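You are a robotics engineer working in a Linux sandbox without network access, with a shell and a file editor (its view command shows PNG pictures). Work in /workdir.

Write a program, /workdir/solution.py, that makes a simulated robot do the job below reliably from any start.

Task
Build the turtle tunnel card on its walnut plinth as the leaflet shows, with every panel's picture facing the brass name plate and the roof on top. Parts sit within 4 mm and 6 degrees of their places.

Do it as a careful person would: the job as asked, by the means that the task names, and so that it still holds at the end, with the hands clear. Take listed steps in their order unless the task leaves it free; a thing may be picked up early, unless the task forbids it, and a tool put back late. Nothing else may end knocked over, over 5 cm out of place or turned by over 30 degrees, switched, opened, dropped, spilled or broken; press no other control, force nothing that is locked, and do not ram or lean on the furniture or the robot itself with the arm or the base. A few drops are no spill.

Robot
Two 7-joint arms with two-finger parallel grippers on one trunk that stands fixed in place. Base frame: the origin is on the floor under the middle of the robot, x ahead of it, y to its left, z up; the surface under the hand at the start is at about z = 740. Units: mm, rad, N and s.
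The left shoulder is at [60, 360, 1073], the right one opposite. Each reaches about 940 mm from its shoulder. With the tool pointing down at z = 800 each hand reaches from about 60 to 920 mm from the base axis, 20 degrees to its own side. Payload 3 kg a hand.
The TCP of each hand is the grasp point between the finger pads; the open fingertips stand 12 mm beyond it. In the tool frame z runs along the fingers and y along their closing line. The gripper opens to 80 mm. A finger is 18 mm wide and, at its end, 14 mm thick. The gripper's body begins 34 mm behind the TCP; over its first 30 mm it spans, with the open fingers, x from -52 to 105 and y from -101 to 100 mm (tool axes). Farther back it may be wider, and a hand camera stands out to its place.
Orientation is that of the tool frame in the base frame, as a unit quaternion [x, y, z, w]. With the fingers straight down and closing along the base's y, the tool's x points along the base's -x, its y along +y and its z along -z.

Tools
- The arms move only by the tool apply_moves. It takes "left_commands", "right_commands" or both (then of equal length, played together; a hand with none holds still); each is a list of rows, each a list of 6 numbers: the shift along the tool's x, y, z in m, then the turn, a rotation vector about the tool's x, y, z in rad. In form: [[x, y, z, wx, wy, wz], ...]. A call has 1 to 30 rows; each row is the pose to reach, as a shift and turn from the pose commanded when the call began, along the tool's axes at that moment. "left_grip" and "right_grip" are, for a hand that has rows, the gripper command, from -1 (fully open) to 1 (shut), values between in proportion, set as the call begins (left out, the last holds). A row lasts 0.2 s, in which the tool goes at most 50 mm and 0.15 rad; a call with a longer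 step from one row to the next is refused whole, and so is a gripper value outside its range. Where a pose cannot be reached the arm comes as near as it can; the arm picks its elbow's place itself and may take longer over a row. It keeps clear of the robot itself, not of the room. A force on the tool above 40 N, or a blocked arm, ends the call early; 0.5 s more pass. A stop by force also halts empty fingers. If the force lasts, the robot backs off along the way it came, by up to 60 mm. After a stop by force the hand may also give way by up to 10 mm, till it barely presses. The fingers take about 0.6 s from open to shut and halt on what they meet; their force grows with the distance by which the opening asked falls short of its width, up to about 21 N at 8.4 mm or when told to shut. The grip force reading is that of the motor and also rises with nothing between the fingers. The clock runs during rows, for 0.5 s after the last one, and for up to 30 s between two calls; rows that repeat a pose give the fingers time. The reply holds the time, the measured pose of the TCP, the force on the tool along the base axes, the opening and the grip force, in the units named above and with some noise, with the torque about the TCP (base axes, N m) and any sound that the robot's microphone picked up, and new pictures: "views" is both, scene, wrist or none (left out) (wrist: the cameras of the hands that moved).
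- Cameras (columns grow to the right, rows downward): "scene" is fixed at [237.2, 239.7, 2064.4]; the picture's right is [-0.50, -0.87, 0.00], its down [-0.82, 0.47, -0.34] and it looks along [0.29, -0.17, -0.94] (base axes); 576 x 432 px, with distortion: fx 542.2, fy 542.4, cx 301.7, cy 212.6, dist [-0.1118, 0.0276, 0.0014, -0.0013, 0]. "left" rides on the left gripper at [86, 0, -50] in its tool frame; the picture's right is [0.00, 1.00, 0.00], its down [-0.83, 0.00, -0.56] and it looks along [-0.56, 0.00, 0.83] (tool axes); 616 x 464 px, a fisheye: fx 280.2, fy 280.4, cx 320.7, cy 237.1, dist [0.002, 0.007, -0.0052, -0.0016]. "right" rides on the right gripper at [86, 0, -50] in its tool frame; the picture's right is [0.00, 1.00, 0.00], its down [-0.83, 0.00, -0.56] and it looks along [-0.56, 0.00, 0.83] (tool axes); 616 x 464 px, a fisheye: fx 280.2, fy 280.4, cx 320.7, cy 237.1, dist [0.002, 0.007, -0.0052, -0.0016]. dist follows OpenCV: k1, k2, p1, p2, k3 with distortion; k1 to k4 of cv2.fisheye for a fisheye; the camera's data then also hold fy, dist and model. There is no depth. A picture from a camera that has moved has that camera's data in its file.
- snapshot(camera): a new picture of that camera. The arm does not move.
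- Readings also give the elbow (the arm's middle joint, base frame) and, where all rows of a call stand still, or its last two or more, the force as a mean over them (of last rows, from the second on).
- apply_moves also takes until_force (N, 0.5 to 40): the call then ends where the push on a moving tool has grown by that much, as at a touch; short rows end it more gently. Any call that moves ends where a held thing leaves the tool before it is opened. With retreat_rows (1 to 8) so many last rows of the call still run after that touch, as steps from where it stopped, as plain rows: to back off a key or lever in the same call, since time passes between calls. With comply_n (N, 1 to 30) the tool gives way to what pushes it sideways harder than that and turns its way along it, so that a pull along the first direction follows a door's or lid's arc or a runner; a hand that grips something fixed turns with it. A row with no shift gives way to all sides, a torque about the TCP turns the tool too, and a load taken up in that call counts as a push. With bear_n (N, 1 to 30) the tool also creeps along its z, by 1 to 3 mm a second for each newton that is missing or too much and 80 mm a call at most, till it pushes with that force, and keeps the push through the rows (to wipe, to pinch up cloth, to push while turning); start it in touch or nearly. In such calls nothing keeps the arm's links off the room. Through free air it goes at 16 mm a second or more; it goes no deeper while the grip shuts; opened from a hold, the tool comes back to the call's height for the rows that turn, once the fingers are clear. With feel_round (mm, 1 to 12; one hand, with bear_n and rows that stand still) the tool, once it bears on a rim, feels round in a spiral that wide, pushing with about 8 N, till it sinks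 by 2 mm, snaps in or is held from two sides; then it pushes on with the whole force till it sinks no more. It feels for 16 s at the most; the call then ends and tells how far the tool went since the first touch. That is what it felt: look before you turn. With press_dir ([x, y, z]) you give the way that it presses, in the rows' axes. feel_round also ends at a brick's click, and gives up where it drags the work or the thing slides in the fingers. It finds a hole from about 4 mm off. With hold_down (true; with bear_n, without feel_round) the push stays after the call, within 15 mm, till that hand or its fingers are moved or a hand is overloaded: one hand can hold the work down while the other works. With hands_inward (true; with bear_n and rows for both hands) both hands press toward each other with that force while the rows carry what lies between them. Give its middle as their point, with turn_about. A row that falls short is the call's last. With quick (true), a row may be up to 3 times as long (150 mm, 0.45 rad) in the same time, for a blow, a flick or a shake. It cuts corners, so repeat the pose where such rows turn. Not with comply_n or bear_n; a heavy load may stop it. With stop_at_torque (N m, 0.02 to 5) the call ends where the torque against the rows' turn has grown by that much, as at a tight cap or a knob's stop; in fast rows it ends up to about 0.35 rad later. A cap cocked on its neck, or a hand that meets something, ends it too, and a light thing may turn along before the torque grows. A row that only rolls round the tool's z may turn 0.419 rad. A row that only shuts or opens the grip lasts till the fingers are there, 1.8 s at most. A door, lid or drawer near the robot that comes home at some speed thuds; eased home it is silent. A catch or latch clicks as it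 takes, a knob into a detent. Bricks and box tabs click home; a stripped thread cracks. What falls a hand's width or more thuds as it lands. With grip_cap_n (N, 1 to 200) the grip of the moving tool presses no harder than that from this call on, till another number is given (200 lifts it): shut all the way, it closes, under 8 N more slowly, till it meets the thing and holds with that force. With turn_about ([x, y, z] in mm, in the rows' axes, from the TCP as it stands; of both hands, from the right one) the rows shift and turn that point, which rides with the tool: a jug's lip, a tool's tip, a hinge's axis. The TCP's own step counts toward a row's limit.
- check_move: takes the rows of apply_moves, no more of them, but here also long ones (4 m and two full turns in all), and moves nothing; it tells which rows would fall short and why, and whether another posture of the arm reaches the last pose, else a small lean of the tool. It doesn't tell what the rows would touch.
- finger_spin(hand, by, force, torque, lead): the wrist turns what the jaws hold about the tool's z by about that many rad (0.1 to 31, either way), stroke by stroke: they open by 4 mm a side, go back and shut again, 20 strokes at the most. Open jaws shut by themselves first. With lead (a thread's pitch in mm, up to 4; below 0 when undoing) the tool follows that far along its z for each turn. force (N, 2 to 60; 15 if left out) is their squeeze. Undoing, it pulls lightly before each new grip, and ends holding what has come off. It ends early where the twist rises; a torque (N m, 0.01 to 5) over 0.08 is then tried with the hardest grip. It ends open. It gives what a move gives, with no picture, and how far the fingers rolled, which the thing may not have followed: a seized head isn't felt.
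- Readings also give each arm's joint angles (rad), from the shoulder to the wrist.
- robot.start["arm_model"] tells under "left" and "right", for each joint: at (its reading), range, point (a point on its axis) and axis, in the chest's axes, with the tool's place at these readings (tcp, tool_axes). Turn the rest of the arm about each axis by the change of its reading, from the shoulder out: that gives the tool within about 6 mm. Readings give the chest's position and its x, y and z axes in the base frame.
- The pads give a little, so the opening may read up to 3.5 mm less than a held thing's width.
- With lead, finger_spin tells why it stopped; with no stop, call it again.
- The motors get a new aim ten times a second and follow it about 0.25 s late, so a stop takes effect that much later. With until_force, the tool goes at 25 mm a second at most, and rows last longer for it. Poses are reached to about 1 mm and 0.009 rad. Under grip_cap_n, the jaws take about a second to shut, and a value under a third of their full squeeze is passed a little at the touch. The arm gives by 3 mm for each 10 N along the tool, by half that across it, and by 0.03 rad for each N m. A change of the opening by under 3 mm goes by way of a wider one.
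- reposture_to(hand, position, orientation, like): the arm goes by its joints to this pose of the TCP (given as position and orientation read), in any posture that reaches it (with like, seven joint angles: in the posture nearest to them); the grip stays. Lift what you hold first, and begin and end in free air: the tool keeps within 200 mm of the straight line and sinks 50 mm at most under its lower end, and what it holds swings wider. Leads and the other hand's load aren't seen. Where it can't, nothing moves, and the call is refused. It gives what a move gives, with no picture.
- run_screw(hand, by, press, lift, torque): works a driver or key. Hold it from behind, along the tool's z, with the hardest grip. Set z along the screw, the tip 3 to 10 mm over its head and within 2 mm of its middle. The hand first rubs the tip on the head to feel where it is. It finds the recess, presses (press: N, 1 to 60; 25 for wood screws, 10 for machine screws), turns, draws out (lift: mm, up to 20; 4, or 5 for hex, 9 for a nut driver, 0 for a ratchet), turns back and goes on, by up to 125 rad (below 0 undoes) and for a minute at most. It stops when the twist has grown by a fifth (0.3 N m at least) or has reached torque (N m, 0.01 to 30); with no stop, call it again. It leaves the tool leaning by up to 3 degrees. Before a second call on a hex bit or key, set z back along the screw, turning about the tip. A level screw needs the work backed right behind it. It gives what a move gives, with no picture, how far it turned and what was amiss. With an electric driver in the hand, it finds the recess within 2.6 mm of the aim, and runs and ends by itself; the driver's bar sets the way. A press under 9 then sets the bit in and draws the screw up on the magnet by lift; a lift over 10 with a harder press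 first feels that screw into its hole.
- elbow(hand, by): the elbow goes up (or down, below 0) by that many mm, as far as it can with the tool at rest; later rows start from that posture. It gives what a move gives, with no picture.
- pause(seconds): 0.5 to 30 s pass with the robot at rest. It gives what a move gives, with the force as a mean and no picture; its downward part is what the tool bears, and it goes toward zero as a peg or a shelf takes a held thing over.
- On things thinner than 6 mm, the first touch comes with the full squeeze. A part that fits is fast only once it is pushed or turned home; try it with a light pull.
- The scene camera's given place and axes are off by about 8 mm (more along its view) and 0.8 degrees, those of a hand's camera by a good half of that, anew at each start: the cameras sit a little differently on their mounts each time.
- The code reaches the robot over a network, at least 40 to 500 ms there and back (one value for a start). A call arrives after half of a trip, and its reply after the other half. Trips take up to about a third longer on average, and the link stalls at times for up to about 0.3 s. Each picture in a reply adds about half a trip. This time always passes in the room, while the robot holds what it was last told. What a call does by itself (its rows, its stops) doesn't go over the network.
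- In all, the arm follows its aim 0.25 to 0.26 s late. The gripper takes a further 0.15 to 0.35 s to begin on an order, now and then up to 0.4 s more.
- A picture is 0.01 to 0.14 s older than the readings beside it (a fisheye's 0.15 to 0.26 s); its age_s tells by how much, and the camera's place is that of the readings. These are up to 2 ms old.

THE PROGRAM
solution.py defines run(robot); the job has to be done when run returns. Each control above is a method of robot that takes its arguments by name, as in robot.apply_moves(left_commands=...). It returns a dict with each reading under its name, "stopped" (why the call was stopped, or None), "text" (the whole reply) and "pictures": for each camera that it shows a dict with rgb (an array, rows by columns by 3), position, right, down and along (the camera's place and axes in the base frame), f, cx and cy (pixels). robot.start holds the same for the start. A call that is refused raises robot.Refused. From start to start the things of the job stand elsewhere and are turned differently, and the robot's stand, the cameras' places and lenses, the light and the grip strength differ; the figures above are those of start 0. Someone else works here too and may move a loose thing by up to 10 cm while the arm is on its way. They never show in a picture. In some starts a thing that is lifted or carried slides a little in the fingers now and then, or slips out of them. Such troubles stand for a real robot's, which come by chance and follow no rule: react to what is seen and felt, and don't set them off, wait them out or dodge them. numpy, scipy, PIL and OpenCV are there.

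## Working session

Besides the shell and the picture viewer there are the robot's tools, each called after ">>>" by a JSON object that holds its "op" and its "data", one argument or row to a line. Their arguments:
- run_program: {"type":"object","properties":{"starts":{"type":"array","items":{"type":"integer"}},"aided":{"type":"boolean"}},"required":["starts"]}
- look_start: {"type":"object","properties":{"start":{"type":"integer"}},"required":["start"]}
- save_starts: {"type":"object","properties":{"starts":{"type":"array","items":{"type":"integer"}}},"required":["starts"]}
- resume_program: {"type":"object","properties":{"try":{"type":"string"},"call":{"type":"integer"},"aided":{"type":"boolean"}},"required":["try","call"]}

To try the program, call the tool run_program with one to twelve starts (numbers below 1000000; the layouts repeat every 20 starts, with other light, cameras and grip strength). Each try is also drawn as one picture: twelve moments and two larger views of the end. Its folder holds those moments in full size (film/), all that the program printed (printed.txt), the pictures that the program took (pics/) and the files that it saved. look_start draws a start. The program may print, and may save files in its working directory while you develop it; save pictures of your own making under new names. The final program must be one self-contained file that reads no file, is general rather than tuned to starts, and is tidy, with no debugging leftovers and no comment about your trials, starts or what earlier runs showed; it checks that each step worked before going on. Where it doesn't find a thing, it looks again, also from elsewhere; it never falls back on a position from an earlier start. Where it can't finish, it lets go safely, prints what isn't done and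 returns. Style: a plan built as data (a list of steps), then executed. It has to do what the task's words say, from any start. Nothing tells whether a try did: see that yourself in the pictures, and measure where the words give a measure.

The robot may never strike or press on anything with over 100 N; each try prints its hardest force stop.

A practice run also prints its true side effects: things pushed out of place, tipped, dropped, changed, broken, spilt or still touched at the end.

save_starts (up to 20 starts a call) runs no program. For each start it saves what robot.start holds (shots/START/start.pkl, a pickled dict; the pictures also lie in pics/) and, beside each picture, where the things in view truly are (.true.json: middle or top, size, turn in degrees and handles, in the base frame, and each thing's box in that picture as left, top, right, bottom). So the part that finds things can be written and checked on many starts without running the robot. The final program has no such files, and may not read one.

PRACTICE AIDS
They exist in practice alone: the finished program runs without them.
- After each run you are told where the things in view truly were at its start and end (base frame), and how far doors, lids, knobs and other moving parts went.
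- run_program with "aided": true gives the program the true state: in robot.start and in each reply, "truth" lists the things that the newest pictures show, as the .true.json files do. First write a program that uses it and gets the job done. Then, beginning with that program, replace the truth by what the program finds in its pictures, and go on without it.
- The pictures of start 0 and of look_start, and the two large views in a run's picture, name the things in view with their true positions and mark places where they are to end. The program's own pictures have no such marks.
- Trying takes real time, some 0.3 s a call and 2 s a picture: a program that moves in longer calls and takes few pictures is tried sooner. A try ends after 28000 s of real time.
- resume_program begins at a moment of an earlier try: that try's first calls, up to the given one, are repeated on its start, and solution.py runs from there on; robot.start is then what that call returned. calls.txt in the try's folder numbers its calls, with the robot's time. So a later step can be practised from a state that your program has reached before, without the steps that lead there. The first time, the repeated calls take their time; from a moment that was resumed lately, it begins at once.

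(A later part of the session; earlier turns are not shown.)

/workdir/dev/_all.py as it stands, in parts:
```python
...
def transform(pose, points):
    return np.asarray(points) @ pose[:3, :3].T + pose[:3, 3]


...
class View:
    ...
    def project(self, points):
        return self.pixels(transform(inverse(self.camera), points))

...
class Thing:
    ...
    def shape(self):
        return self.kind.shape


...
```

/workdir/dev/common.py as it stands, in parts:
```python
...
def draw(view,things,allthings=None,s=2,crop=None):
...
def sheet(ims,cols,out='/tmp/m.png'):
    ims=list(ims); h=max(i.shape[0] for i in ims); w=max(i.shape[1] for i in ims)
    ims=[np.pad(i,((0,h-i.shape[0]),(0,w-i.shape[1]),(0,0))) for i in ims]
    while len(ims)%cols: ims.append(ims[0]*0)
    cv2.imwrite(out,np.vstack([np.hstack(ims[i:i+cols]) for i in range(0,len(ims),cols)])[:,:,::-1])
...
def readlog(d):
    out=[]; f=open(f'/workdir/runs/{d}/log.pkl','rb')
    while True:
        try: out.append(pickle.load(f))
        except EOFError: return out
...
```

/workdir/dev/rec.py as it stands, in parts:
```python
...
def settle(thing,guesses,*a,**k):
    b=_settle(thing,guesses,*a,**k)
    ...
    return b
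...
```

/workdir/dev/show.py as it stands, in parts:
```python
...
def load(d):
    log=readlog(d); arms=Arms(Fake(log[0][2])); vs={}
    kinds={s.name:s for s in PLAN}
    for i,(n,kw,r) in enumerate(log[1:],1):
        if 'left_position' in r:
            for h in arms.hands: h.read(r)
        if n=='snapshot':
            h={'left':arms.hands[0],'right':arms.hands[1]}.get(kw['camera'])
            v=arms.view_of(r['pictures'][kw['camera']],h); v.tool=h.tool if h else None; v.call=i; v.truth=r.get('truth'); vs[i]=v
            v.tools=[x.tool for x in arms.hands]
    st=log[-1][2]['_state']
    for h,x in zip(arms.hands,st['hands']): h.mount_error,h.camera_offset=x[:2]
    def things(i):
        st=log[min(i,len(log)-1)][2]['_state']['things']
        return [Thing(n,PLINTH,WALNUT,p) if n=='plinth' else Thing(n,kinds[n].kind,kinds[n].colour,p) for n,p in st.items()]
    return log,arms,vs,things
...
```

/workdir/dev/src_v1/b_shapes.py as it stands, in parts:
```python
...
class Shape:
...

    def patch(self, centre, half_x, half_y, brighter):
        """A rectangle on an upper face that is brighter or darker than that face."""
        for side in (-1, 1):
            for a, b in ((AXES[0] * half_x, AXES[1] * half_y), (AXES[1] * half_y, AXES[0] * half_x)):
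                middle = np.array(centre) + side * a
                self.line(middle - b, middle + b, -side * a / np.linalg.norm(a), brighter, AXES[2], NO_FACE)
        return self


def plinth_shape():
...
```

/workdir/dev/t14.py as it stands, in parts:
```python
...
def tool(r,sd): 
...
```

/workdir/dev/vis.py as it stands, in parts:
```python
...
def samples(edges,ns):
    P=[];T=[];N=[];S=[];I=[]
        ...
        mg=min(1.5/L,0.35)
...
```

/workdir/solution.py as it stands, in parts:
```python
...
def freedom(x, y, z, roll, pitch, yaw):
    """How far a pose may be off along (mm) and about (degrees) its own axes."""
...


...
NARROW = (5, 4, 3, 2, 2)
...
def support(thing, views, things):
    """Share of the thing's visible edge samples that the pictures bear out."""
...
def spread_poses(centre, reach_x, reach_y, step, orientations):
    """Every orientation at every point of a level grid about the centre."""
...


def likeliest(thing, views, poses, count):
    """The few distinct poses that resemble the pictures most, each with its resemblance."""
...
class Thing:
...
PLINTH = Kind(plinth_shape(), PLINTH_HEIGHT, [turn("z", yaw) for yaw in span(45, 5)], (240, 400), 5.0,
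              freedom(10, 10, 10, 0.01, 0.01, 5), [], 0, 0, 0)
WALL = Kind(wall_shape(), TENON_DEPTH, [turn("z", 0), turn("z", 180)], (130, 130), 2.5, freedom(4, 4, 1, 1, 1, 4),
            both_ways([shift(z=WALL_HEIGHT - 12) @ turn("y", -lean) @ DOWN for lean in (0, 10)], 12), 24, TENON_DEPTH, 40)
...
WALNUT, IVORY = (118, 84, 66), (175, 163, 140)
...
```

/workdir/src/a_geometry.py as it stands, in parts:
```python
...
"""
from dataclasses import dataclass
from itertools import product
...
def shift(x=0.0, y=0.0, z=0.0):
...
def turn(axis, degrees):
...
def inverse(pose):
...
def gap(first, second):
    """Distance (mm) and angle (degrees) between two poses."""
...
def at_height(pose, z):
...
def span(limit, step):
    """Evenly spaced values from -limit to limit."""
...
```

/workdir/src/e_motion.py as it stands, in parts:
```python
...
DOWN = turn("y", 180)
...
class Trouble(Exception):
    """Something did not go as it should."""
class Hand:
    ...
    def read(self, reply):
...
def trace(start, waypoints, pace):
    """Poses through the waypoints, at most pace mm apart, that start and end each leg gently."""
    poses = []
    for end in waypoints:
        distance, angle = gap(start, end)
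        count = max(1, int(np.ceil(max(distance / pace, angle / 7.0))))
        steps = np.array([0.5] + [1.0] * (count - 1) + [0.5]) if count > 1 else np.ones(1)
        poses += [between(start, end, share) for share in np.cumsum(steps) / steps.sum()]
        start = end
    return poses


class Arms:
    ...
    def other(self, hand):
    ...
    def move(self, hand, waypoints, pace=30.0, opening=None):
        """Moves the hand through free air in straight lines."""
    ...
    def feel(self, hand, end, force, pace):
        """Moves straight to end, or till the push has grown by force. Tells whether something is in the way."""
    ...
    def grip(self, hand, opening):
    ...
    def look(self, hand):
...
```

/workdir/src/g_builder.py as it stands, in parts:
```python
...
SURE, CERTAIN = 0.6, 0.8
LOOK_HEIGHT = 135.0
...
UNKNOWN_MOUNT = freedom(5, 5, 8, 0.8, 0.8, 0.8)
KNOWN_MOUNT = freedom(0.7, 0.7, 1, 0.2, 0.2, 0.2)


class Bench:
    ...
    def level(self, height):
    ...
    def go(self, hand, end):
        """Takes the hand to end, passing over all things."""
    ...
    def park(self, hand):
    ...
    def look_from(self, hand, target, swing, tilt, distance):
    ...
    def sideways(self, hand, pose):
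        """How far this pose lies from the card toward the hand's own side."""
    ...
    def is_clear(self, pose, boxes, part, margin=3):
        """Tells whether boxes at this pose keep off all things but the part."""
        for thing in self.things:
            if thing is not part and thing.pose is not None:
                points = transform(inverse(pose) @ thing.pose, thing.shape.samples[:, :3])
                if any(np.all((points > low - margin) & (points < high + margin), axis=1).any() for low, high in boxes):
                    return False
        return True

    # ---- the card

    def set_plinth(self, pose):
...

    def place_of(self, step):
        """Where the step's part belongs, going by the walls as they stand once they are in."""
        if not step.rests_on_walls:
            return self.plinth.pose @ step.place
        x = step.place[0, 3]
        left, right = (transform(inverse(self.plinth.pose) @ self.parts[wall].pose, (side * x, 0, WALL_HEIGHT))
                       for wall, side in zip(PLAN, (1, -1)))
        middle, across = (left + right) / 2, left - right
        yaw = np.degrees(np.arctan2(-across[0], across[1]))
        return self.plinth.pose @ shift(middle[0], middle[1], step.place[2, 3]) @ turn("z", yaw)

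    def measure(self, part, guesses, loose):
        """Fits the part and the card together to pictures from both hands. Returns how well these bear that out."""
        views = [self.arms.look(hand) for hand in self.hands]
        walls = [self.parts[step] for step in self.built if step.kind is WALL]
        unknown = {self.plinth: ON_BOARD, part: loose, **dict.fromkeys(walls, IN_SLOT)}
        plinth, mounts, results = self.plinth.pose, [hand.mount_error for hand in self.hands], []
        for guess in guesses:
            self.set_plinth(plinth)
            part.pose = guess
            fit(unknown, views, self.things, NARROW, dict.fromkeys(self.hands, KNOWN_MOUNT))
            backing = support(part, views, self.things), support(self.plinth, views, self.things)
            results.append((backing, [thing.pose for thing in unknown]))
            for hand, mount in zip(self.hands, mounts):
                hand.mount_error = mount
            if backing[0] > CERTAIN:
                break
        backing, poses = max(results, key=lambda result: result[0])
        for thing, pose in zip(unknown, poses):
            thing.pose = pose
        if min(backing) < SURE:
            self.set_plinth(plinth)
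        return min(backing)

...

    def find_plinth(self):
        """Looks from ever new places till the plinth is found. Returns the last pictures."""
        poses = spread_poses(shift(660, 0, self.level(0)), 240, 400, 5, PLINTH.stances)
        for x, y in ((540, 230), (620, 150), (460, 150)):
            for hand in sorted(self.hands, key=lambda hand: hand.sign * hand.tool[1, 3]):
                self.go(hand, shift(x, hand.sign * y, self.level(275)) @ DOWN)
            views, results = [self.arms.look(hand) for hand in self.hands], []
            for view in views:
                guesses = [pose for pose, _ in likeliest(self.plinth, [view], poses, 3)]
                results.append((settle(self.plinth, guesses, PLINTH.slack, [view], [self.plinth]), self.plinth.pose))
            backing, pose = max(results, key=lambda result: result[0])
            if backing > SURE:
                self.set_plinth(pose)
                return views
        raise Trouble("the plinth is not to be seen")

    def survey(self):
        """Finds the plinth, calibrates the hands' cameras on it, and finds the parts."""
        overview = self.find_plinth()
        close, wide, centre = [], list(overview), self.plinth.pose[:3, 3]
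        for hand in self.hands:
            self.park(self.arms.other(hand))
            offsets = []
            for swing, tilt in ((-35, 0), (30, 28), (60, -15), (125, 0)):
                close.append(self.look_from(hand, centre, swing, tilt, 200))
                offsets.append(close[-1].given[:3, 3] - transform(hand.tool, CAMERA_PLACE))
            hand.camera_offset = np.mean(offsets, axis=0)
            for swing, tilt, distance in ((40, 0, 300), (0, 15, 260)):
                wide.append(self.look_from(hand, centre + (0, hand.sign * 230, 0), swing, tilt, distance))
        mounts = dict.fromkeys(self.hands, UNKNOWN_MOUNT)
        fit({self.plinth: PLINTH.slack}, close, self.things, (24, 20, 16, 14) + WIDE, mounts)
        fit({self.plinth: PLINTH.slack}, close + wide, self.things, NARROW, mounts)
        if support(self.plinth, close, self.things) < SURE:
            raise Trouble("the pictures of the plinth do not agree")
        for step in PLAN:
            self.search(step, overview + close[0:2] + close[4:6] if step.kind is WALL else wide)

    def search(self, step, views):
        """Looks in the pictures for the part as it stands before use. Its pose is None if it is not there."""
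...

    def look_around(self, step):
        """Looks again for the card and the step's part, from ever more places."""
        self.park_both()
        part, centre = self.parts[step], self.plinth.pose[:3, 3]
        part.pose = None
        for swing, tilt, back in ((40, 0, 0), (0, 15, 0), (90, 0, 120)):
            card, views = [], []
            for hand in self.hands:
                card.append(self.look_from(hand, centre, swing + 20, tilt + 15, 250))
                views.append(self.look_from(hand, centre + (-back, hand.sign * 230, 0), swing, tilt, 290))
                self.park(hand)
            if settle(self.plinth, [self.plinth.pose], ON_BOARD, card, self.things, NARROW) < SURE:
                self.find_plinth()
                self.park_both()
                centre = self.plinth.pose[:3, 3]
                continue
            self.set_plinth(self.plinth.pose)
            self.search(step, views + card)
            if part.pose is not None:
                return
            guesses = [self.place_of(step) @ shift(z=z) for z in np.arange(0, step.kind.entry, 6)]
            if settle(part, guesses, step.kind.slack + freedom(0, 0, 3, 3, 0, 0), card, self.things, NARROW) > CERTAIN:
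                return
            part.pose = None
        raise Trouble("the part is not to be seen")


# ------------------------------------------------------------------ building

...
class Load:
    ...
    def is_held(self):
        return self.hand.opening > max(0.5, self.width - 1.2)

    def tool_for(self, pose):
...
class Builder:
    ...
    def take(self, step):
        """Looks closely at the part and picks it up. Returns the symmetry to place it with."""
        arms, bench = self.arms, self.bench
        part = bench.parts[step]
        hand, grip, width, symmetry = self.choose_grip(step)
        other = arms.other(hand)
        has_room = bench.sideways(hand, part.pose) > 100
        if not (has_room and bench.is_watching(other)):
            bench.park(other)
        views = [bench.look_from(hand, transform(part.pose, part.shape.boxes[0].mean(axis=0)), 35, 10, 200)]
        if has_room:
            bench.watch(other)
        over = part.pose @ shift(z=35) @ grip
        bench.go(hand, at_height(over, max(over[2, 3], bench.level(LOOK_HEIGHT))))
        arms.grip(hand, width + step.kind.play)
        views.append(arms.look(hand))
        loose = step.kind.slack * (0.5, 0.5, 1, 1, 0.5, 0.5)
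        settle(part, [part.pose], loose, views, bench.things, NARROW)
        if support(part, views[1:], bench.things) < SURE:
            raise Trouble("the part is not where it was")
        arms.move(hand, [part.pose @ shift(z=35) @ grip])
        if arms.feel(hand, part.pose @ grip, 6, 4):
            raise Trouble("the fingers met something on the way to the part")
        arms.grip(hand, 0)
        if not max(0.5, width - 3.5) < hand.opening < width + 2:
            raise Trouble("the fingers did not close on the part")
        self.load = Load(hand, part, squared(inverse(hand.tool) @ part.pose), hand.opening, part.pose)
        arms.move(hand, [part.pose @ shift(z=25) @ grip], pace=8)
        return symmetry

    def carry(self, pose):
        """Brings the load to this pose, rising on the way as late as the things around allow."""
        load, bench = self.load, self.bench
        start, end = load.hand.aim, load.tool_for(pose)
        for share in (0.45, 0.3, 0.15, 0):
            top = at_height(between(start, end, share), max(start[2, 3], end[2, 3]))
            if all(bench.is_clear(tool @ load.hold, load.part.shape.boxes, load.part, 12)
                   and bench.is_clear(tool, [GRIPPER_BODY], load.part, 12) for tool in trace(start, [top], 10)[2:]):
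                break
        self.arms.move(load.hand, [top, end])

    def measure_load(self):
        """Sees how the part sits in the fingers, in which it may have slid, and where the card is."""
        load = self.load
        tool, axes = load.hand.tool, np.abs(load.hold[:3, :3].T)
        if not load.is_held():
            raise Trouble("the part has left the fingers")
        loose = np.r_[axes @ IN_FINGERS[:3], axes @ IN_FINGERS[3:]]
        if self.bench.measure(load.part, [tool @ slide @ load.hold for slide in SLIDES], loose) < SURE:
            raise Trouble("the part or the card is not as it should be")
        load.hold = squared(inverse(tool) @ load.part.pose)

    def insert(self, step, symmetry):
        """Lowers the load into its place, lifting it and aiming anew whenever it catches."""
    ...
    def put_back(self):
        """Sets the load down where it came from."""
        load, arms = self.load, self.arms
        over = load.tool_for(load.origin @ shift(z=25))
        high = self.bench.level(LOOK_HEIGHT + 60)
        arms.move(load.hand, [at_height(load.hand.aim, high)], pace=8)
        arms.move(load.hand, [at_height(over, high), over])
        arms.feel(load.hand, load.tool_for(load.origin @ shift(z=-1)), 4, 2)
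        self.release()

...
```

View /tmp/m.png

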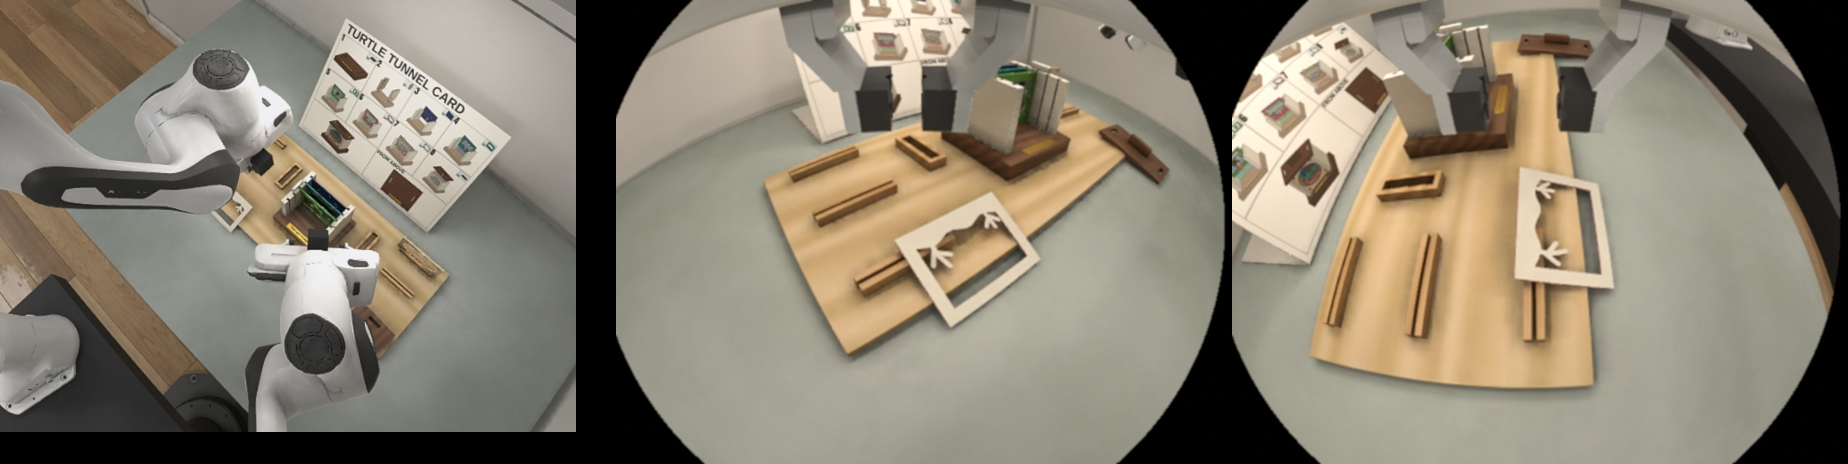

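```bash
cd /workdir/dev; sed -i "s/arms.view_of(r\['pictures'\]\[kw\['camera'\]\],h)/View(r['pictures'][kw['camera']],h,[(x.tool,hand_boxes(x.opening)) for x in arms.hands])/" show.py common.py; python3 - <<'E'
from show import *
ims=[]
for d,c in (('012_start12',129),('012_start16',212),('012_start12',0),('012_start18',1)):
    log,arms,vs,things=load(d)
    if c==1: c=[k for k in vs if k>76][0]; print(c)
    if c==0: c=[k for k in vs if k>129][0]; print(c)
    ims.append(draw(vs[c],things(c+1),things(c+1),s=1))
sheet([cv2.resize(i,None,fx=1.25,fy=1.25) for i in ims],2)
log=readlog('012_start18')
for i in range(73,80): r=log[i][2]; print(i,log[i][0],r['right_position'],r['right_gripper_width'],r['right_grip_force'],r['right_contact_force'],r['stopped'],[ (t['centre'],t.get('turn')) for t in r['truth'] if 'wall' in t['name']][:0])
E
```

```text
136
87
73 apply_moves [672.3, -94.6, 836.1] 36.1 0.0 [-0.6, 0.0, -0.3] None []
74 apply_moves [672.2, -94.6, 836.1] 11.8 35.1 [0.3, 0.4, 2.1] None []
75 apply_moves [672.2, -93.8, 861.0] 11.4 35.0 [-0.4, 1.4, -2.1] None []
76 apply_moves [636.4, -25.1, 887.3] 5.3 34.7 [0.4, -0.4, 2.3] None []
77 apply_moves [636.8, -26.2, 885.2] 15.3 0.0 [0.6, 0.6, -0.9] None []
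78 apply_moves [636.7, -26.0, 914.2] 15.3 0.0 [0.8, 0.1, 0.8] None []
79 apply_moves [637.8, -25.3, 929.7] 40.4 0.0 [-0.6, 0.0, -0.4] None []
```

View /tmp/m.png

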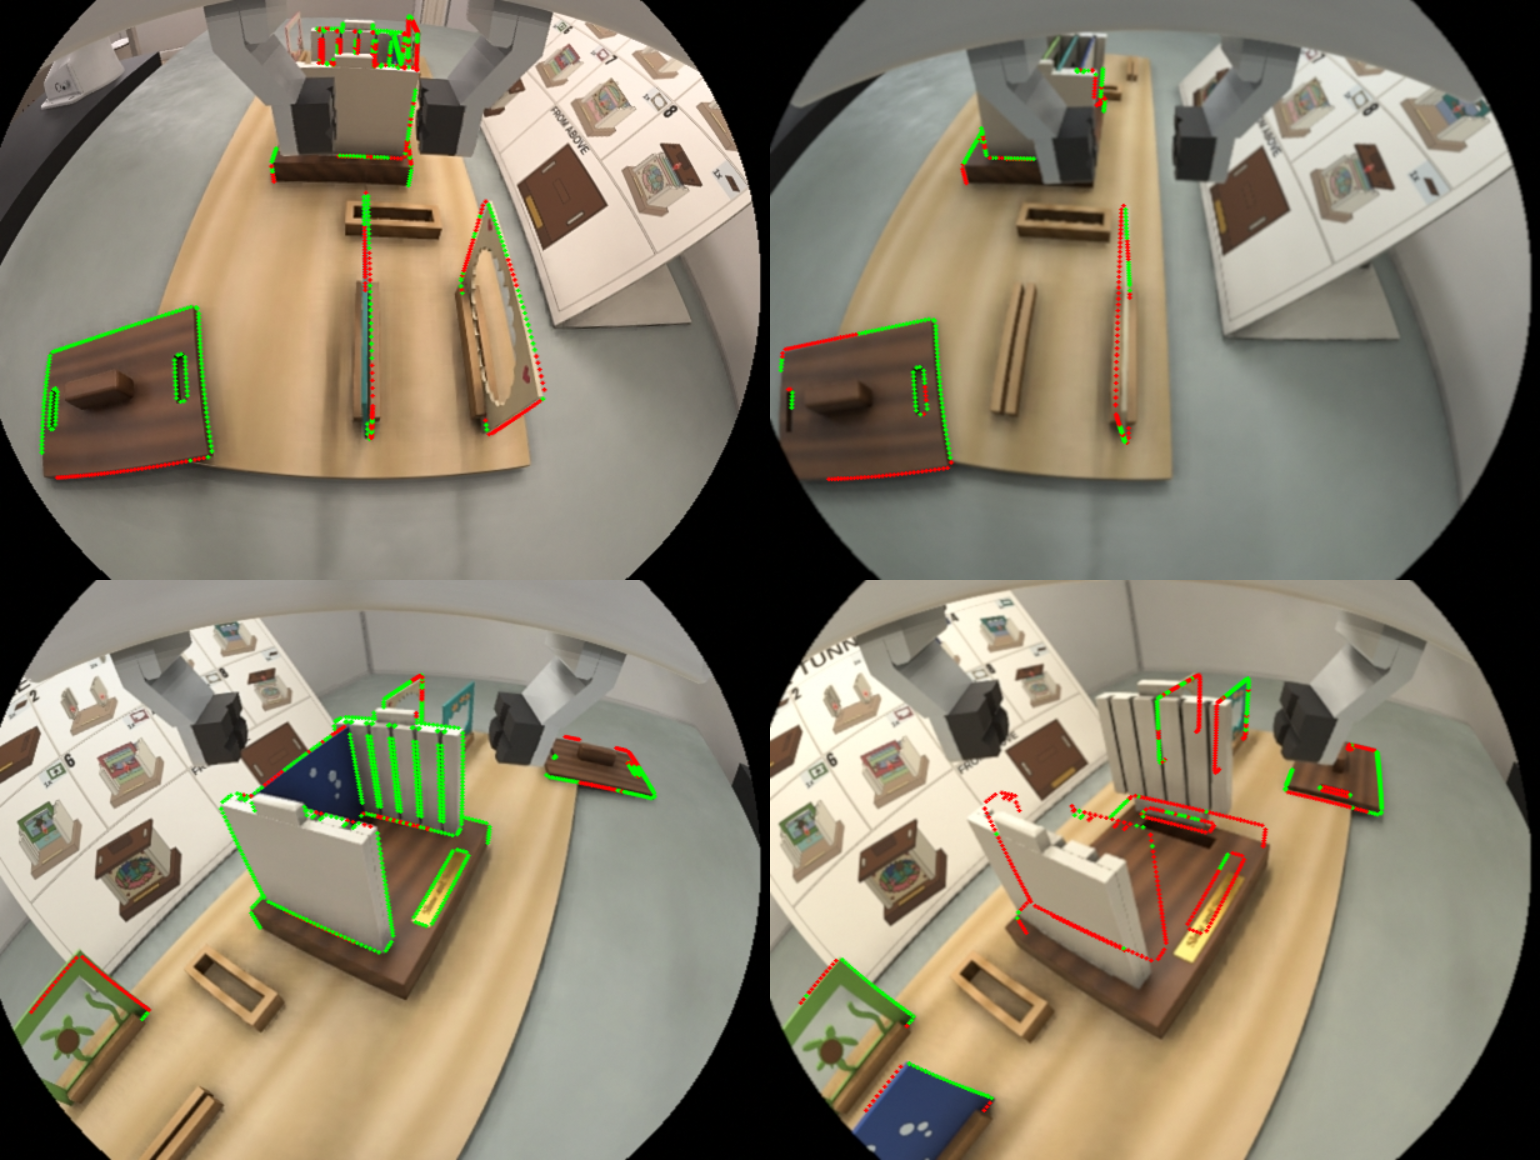

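```bash
cd /workdir/dev; python3 - <<'E'
from show import *
log=readlog('012_start14')
for t in log[134][2]['truth']:
    if 'panel' in t['name'] or 'wall' in t['name']: print(t); break
print([t for t in log[-1][2]['truth'] if 'blue' in t['name']])
# rectified fronts
log,arms,vs,things=load('012_start10')
ims=[]
ys,zs=np.meshgrid(np.arange(58,-58,-.4),np.arange(83,-3,-.4))
P=np.stack([-np.ones_like(ys),ys,zs],-1).reshape(-1,3)
rows=[[],[]]
for k in range(3,8):
    g=[i for i,(n,kw,r) in enumerate(log) if 1 in (kw.get('left_grip'),kw.get('right_grip'))][k-1]
    before=[i for i in vs if i<g][-2]
    after=[i for i in vs if i>g][:2]
    for row,c,th in ((0,before,things(g)),(1,after[1] if vs[before].hand is arms.hands[0] else after[0],things(after[1]+1))):
        px=vs[c].project(transform(th[k].pose,P)).astype(np.float32).reshape(*ys.shape,2)
        rows[row].append(cv2.remap(vs[c].picture['rgb'],px,None,cv2.INTER_CUBIC))
log,arms,vs,things=load('012_start14')
print([k for k in vs if 103<k<135])
ex=[cv2.resize(draw(vs[c],[],s=1),None,fx=.78,fy=.78) for c in [k for k in vs if 103<k<135][1:8:4]]+[cv2.resize(draw(vs[[k for k in vs if 103<k<135][0]],[],s=1),None,fx=.78,fy=.78)]
a=np.vstack([np.hstack(r) for r in rows]); b=np.hstack(ex); w=max(a.shape[1],b.shape[1])
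cv2.imwrite('/tmp/m.png',np.vstack([np.pad(x,((0,0),(0,w-x.shape[1]),(0,0))) for x in (a,b)])[:,:,::-1])
E
```

```text
{'name': 'grooved side wall', 'centre': [687.0, 37.0, 813.0], 'size': [12.0, 96.0, 108.0], 'yaw': -90.0, 'tilt': 0, 'foot_top_z': [759.0, 867.0]}
[{'name': 'blue bubble panel', 'centre': [640.0, 202.0, 758.0], 'size': [110.0, 2.0, 80.0], 'yaw': -90.0, 'tilt': 99, 'foot_top_z': [751.0, 766.0]}]
[114, 116, 119, 121, 125, 127, 131, 133]
```

View /tmp/m.png

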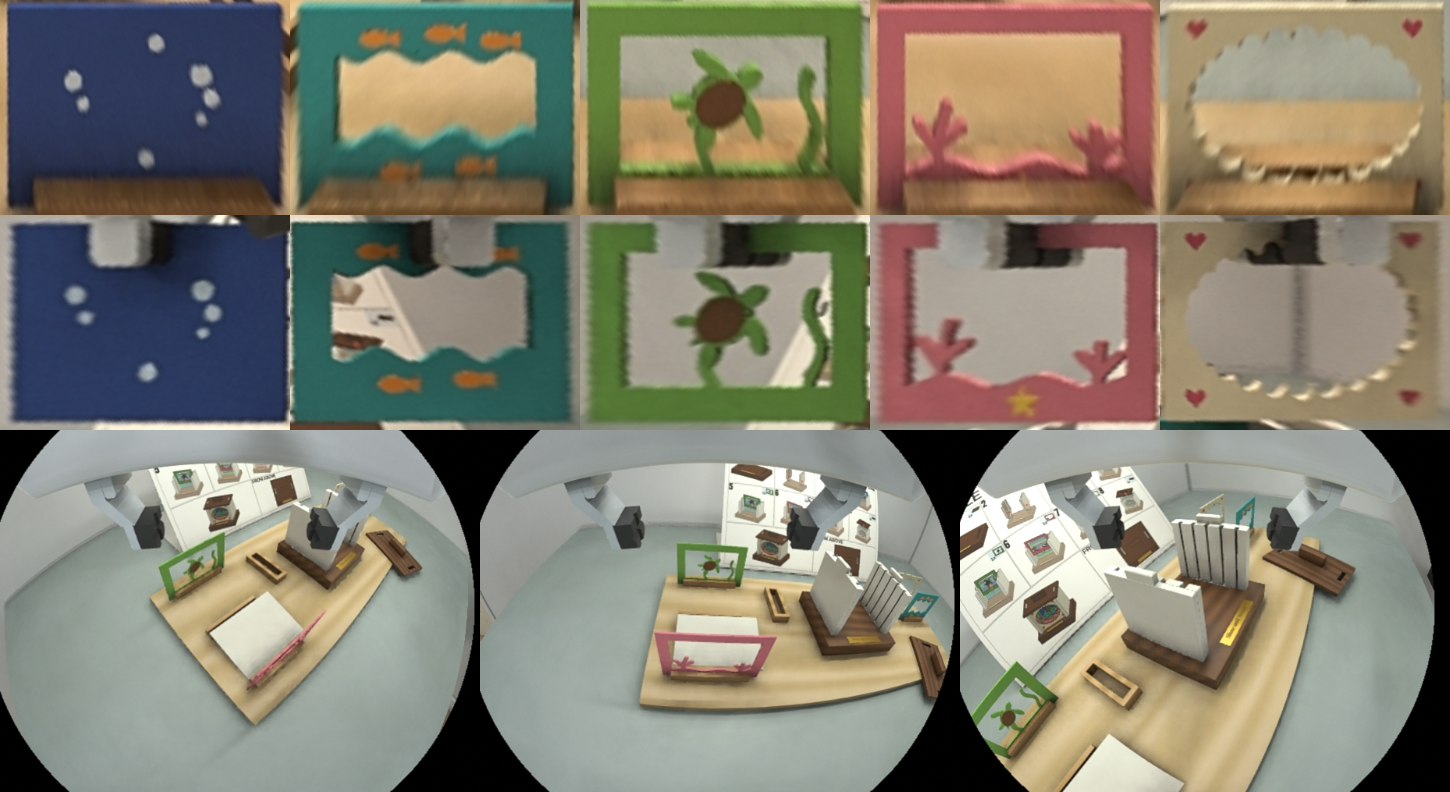

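```bash
cd /workdir; python3 - <<'E'
def sub(p,a,b):
    s=open(p).read(); assert a in s,(p,a); open(p,'w').write(s.replace(a,b))
G='/workdir/src/g_builder.py'
sub('/workdir/src/a_geometry.py','from dataclasses import dataclass','from dataclasses import dataclass, replace')
sub('/workdir/src/b_shapes.py','''    def patch(self,''','''    def add(self, other, pose):
        """Takes in the boxes and edges of another shape, which stands square to this one."""
        directions = (other.samples[:, 3:15].reshape(-1, 3) @ pose[:3, :3].T).reshape(-1, 12)
        self.samples = np.vstack([self.samples, np.c_[transform(pose, other.samples[:, :3]), directions, other.samples[:, 15]]])
        self.boxes += [np.sort(transform(pose, box), axis=0) for box in other.boxes]

    def patch(self,''')
sub(G,'''    def place_of(self, step):''','''    def card(self):
        """The plinth and the walls in it, as one thing, and all things that may hide it."""
        shape, walls = plinth_shape(), [step for step in self.built if step.kind is WALL]
        for step in walls:
            shape.add(step.kind.shape, step.place)
        card = Thing("card", replace(PLINTH, shape=shape), WALNUT, self.plinth.pose)
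        return card, [card] + [part for step, part in self.parts.items() if step not in walls]

    def place_of(self, step):''')
sub(G,'''            backing = support(part, views, self.things), support(self.plinth, views, self.things)
''','''            card, things = self.card()
            backing = support(part, views, things), support(card, views, things)
''')
a=open(G).read(); i=a.index('    def find_plinth'); j=a.index('    def survey')
open(G,'w').write(a[:i]+'''    def find_plinth(self):
        """Looks from ever new places till the plinth is found. Returns the last pictures."""
        card, _ = self.card()
        poses = spread_poses(shift(660, 0, self.level(0)), *PLINTH.search_area, PLINTH.search_step, PLINTH.stances)
        for x, y in ((540, 230), (620, 150), (460, 150)):
            for hand in sorted(self.hands, key=lambda hand: hand.sign * hand.tool[1, 3]):
                self.go(hand, shift(x, hand.sign * y, self.level(275)) @ DOWN)
            views, results = [self.arms.look(hand) for hand in self.hands], []
            for view in views:
                guesses = [pose for pose, _ in likeliest(card, [view], poses, 3)]
                results.append((settle(card, guesses, PLINTH.slack, [view], [card]), card.pose))
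            backing, pose = max(results, key=lambda result: result[0])
            if backing > SURE:
                self.set_plinth(pose)
                return views
        raise Trouble("the plinth is not to be seen")

    def check_card(self):
        """Looks whether the card has moved, and finds it again if it has."""
        for attempt in range(2):
            views = []
            for hand in self.hands:
                self.park(self.arms.other(hand))
                views.append(self.look_from(hand, self.plinth.pose[:3, 3], 40, 15, 230))
            card, things = self.card()
            guesses = [card.pose] + [pose for pose, _ in likeliest(
                card, views, spread_poses(card.pose, 120, 120, 3, [turn("z", yaw) for yaw in span(30, 3)]), 4)]
            if settle(card, guesses, freedom(6, 6, 0.01, 0.01, 0.01, 4), views, things) > SURE:
                self.set_plinth(at_height(card.pose, self.plinth.pose[2, 3]))
                return
            if not attempt:
                self.find_plinth()
        raise Trouble("the card is not to be seen")

'''+a[j:])
a=open(G).read(); i=a.index('    def look_around'); j=a.index('# ------------------------------------------------------------------ building')
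open(G,'w').write(a[:i]+'''    def look_around(self, step):
        """Looks again for the card, and from ever more places for the step's part."""
        self.check_card()
        part, centre = self.parts[step], self.plinth.pose[:3, 3]
        spots = [centre + (-20, side * 220, 0) for side in (-1, 1)] + [centre]
        if part.pose is not None:
            spots.insert(0, np.r_[part.pose[:2, 3], centre[2]])
        for spot in spots:
            hand = max(self.hands, key=lambda hand: self.sideways(hand, shift(*spot)))
            self.park(self.arms.other(hand))
            views = [self.look_from(hand, spot, swing, tilt, 240) for swing, tilt in LOOKS]
            part.pose = None
            self.search(step, views)
            if part.pose is None:
                self.hunt(step, views, spot)
            if part.pose is not None:
                return
        raise Trouble("the part is not to be seen")

    def hunt(self, step, views, spot):
        pass


'''+a[j:])
sub(G,'''KNOWN_MOUNT = freedom(0.7, 0.7, 1, 0.2, 0.2, 0.2)
''','''KNOWN_MOUNT = freedom(0.7, 0.7, 1, 0.2, 0.2, 0.2)
LOOKS = ((-20, 0), (40, -18), (90, 0), (150, 0))
''')
sub(G,'''        for thing in self.things:
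            if thing is not part and thing.pose is not None:
                low, high = thing.shape.boxes[0]
                local = transform(inverse(thing.pose), poses[:, :3, 3])
                poses = poses[np.any((local < low - 15)[:, :2] | (local > high + 15)[:, :2], axis=1)]
        guesses = [pose for pose, _ in likeliest(part, views, poses, 3)]
        if settle(part, guesses, kind.slack, views, self.things) < SURE:
            part.pose = None
''','''        guesses = [pose for pose, _ in likeliest(part, views, poses[self.is_vacant(poses[:, :3, 3], part)], 3)]
        if settle(part, guesses, kind.slack, views, self.things) < SURE or not self.is_vacant(part.pose[None, :3, 3], part):
            part.pose = None

    def is_vacant(self, places, part):
        """Tells which places on the board no other thing stands on."""
        vacant = np.ones(len(places), bool)
        for thing in self.things:
            if thing is not part and thing.pose is not None:
                low, high = thing.shape.boxes[0]
                local = transform(inverse(thing.pose), places)
                vacant &= np.any((local < low - 12)[:, :2] | (local > high + 12)[:, :2], axis=1)
        return vacant
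''')
sub(G,'''        over = part.pose @ shift(z=35) @ grip
        bench.go(hand, at_height(over, max(over[2, 3], bench.level(LOOK_HEIGHT))))
        arms.grip(hand, width + step.kind.play)
        views.append(arms.look(hand))
        loose = step.kind.slack * (0.5, 0.5, 1, 1, 0.5, 0.5)
        settle(part, [part.pose], loose, views, bench.things, NARROW)
        if support(part, views[1:], bench.things) < SURE:
            raise Trouble("the part is not where it was")
        arms.move(hand, [part.pose @ shift(z=35) @ grip])
''','''        over = part.pose @ shift(z=35) @ grip
        high = max(over[2, 3], bench.level(LOOK_HEIGHT))
        bench.go(hand, shift(-45, hand.sign * 25) @ at_height(over, high))
        arms.grip(hand, width + step.kind.play)
        views.append(arms.look(hand))
        if settle(part, [part.pose], step.kind.slack * (0.5, 0.5, 1, 1, 0.5, 0.5), views, bench.things, NARROW) < SURE:
            raise Trouble("the part is not where it was")
        over = part.pose @ shift(z=35) @ grip
        arms.move(hand, [at_height(over, high), over])
''')
a=open(G).read(); i=a.index('    def carry(self'); j=a.index('    def measure_load')
open(G,'w').write(a[:i]+'''    def carry(self, pose):
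        """Lifts the load clear of all things and brings it to this pose."""
        hand, end = self.load.hand, self.load.tool_for(pose)
        high = max(end[2, 3], hand.aim[2, 3], self.bench.level(LOOK_HEIGHT))
        self.arms.move(hand, [at_height(hand.aim, high), at_height(end, high), end])

'''+a[j:])
sub(G,'return self.hand.opening > max(0.5, self.width - 1.2)','return self.hand.opening > 0.6')
sub(G,'''        over = load.tool_for(load.origin @ shift(z=25))
        high = self.bench.level(LOOK_HEIGHT + 60)
        arms.move(load.hand, [at_height(load.hand.aim, high)], pace=8)
        arms.move(load.hand, [at_height(over, high), over])
        arms.feel(load.hand, load.tool_for(load.origin @ shift(z=-1)), 4, 2)
''','''        over = load.tool_for(load.origin @ shift(z=50))
        high = self.bench.level(LOOK_HEIGHT + 70)
        arms.move(load.hand, [at_height(load.hand.aim, high)], pace=8)
        arms.move(load.hand, [at_height(over, high), over])
        arms.feel(load.hand, load.tool_for(load.origin @ shift(z=-1)), 4, 2)
''')
sub('/workdir/src/e_motion.py','''    for end in waypoints:
        distance, angle = gap(start, end)
''','''    for end in waypoints:
        distance, angle = gap(start, end)
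        if max(distance, angle) < 0.01 and poses:
            continue
''')
E
cat src/*.py dev/rec.py > solution.py; python3 -c "import solution"
```

```text
(no output)
```

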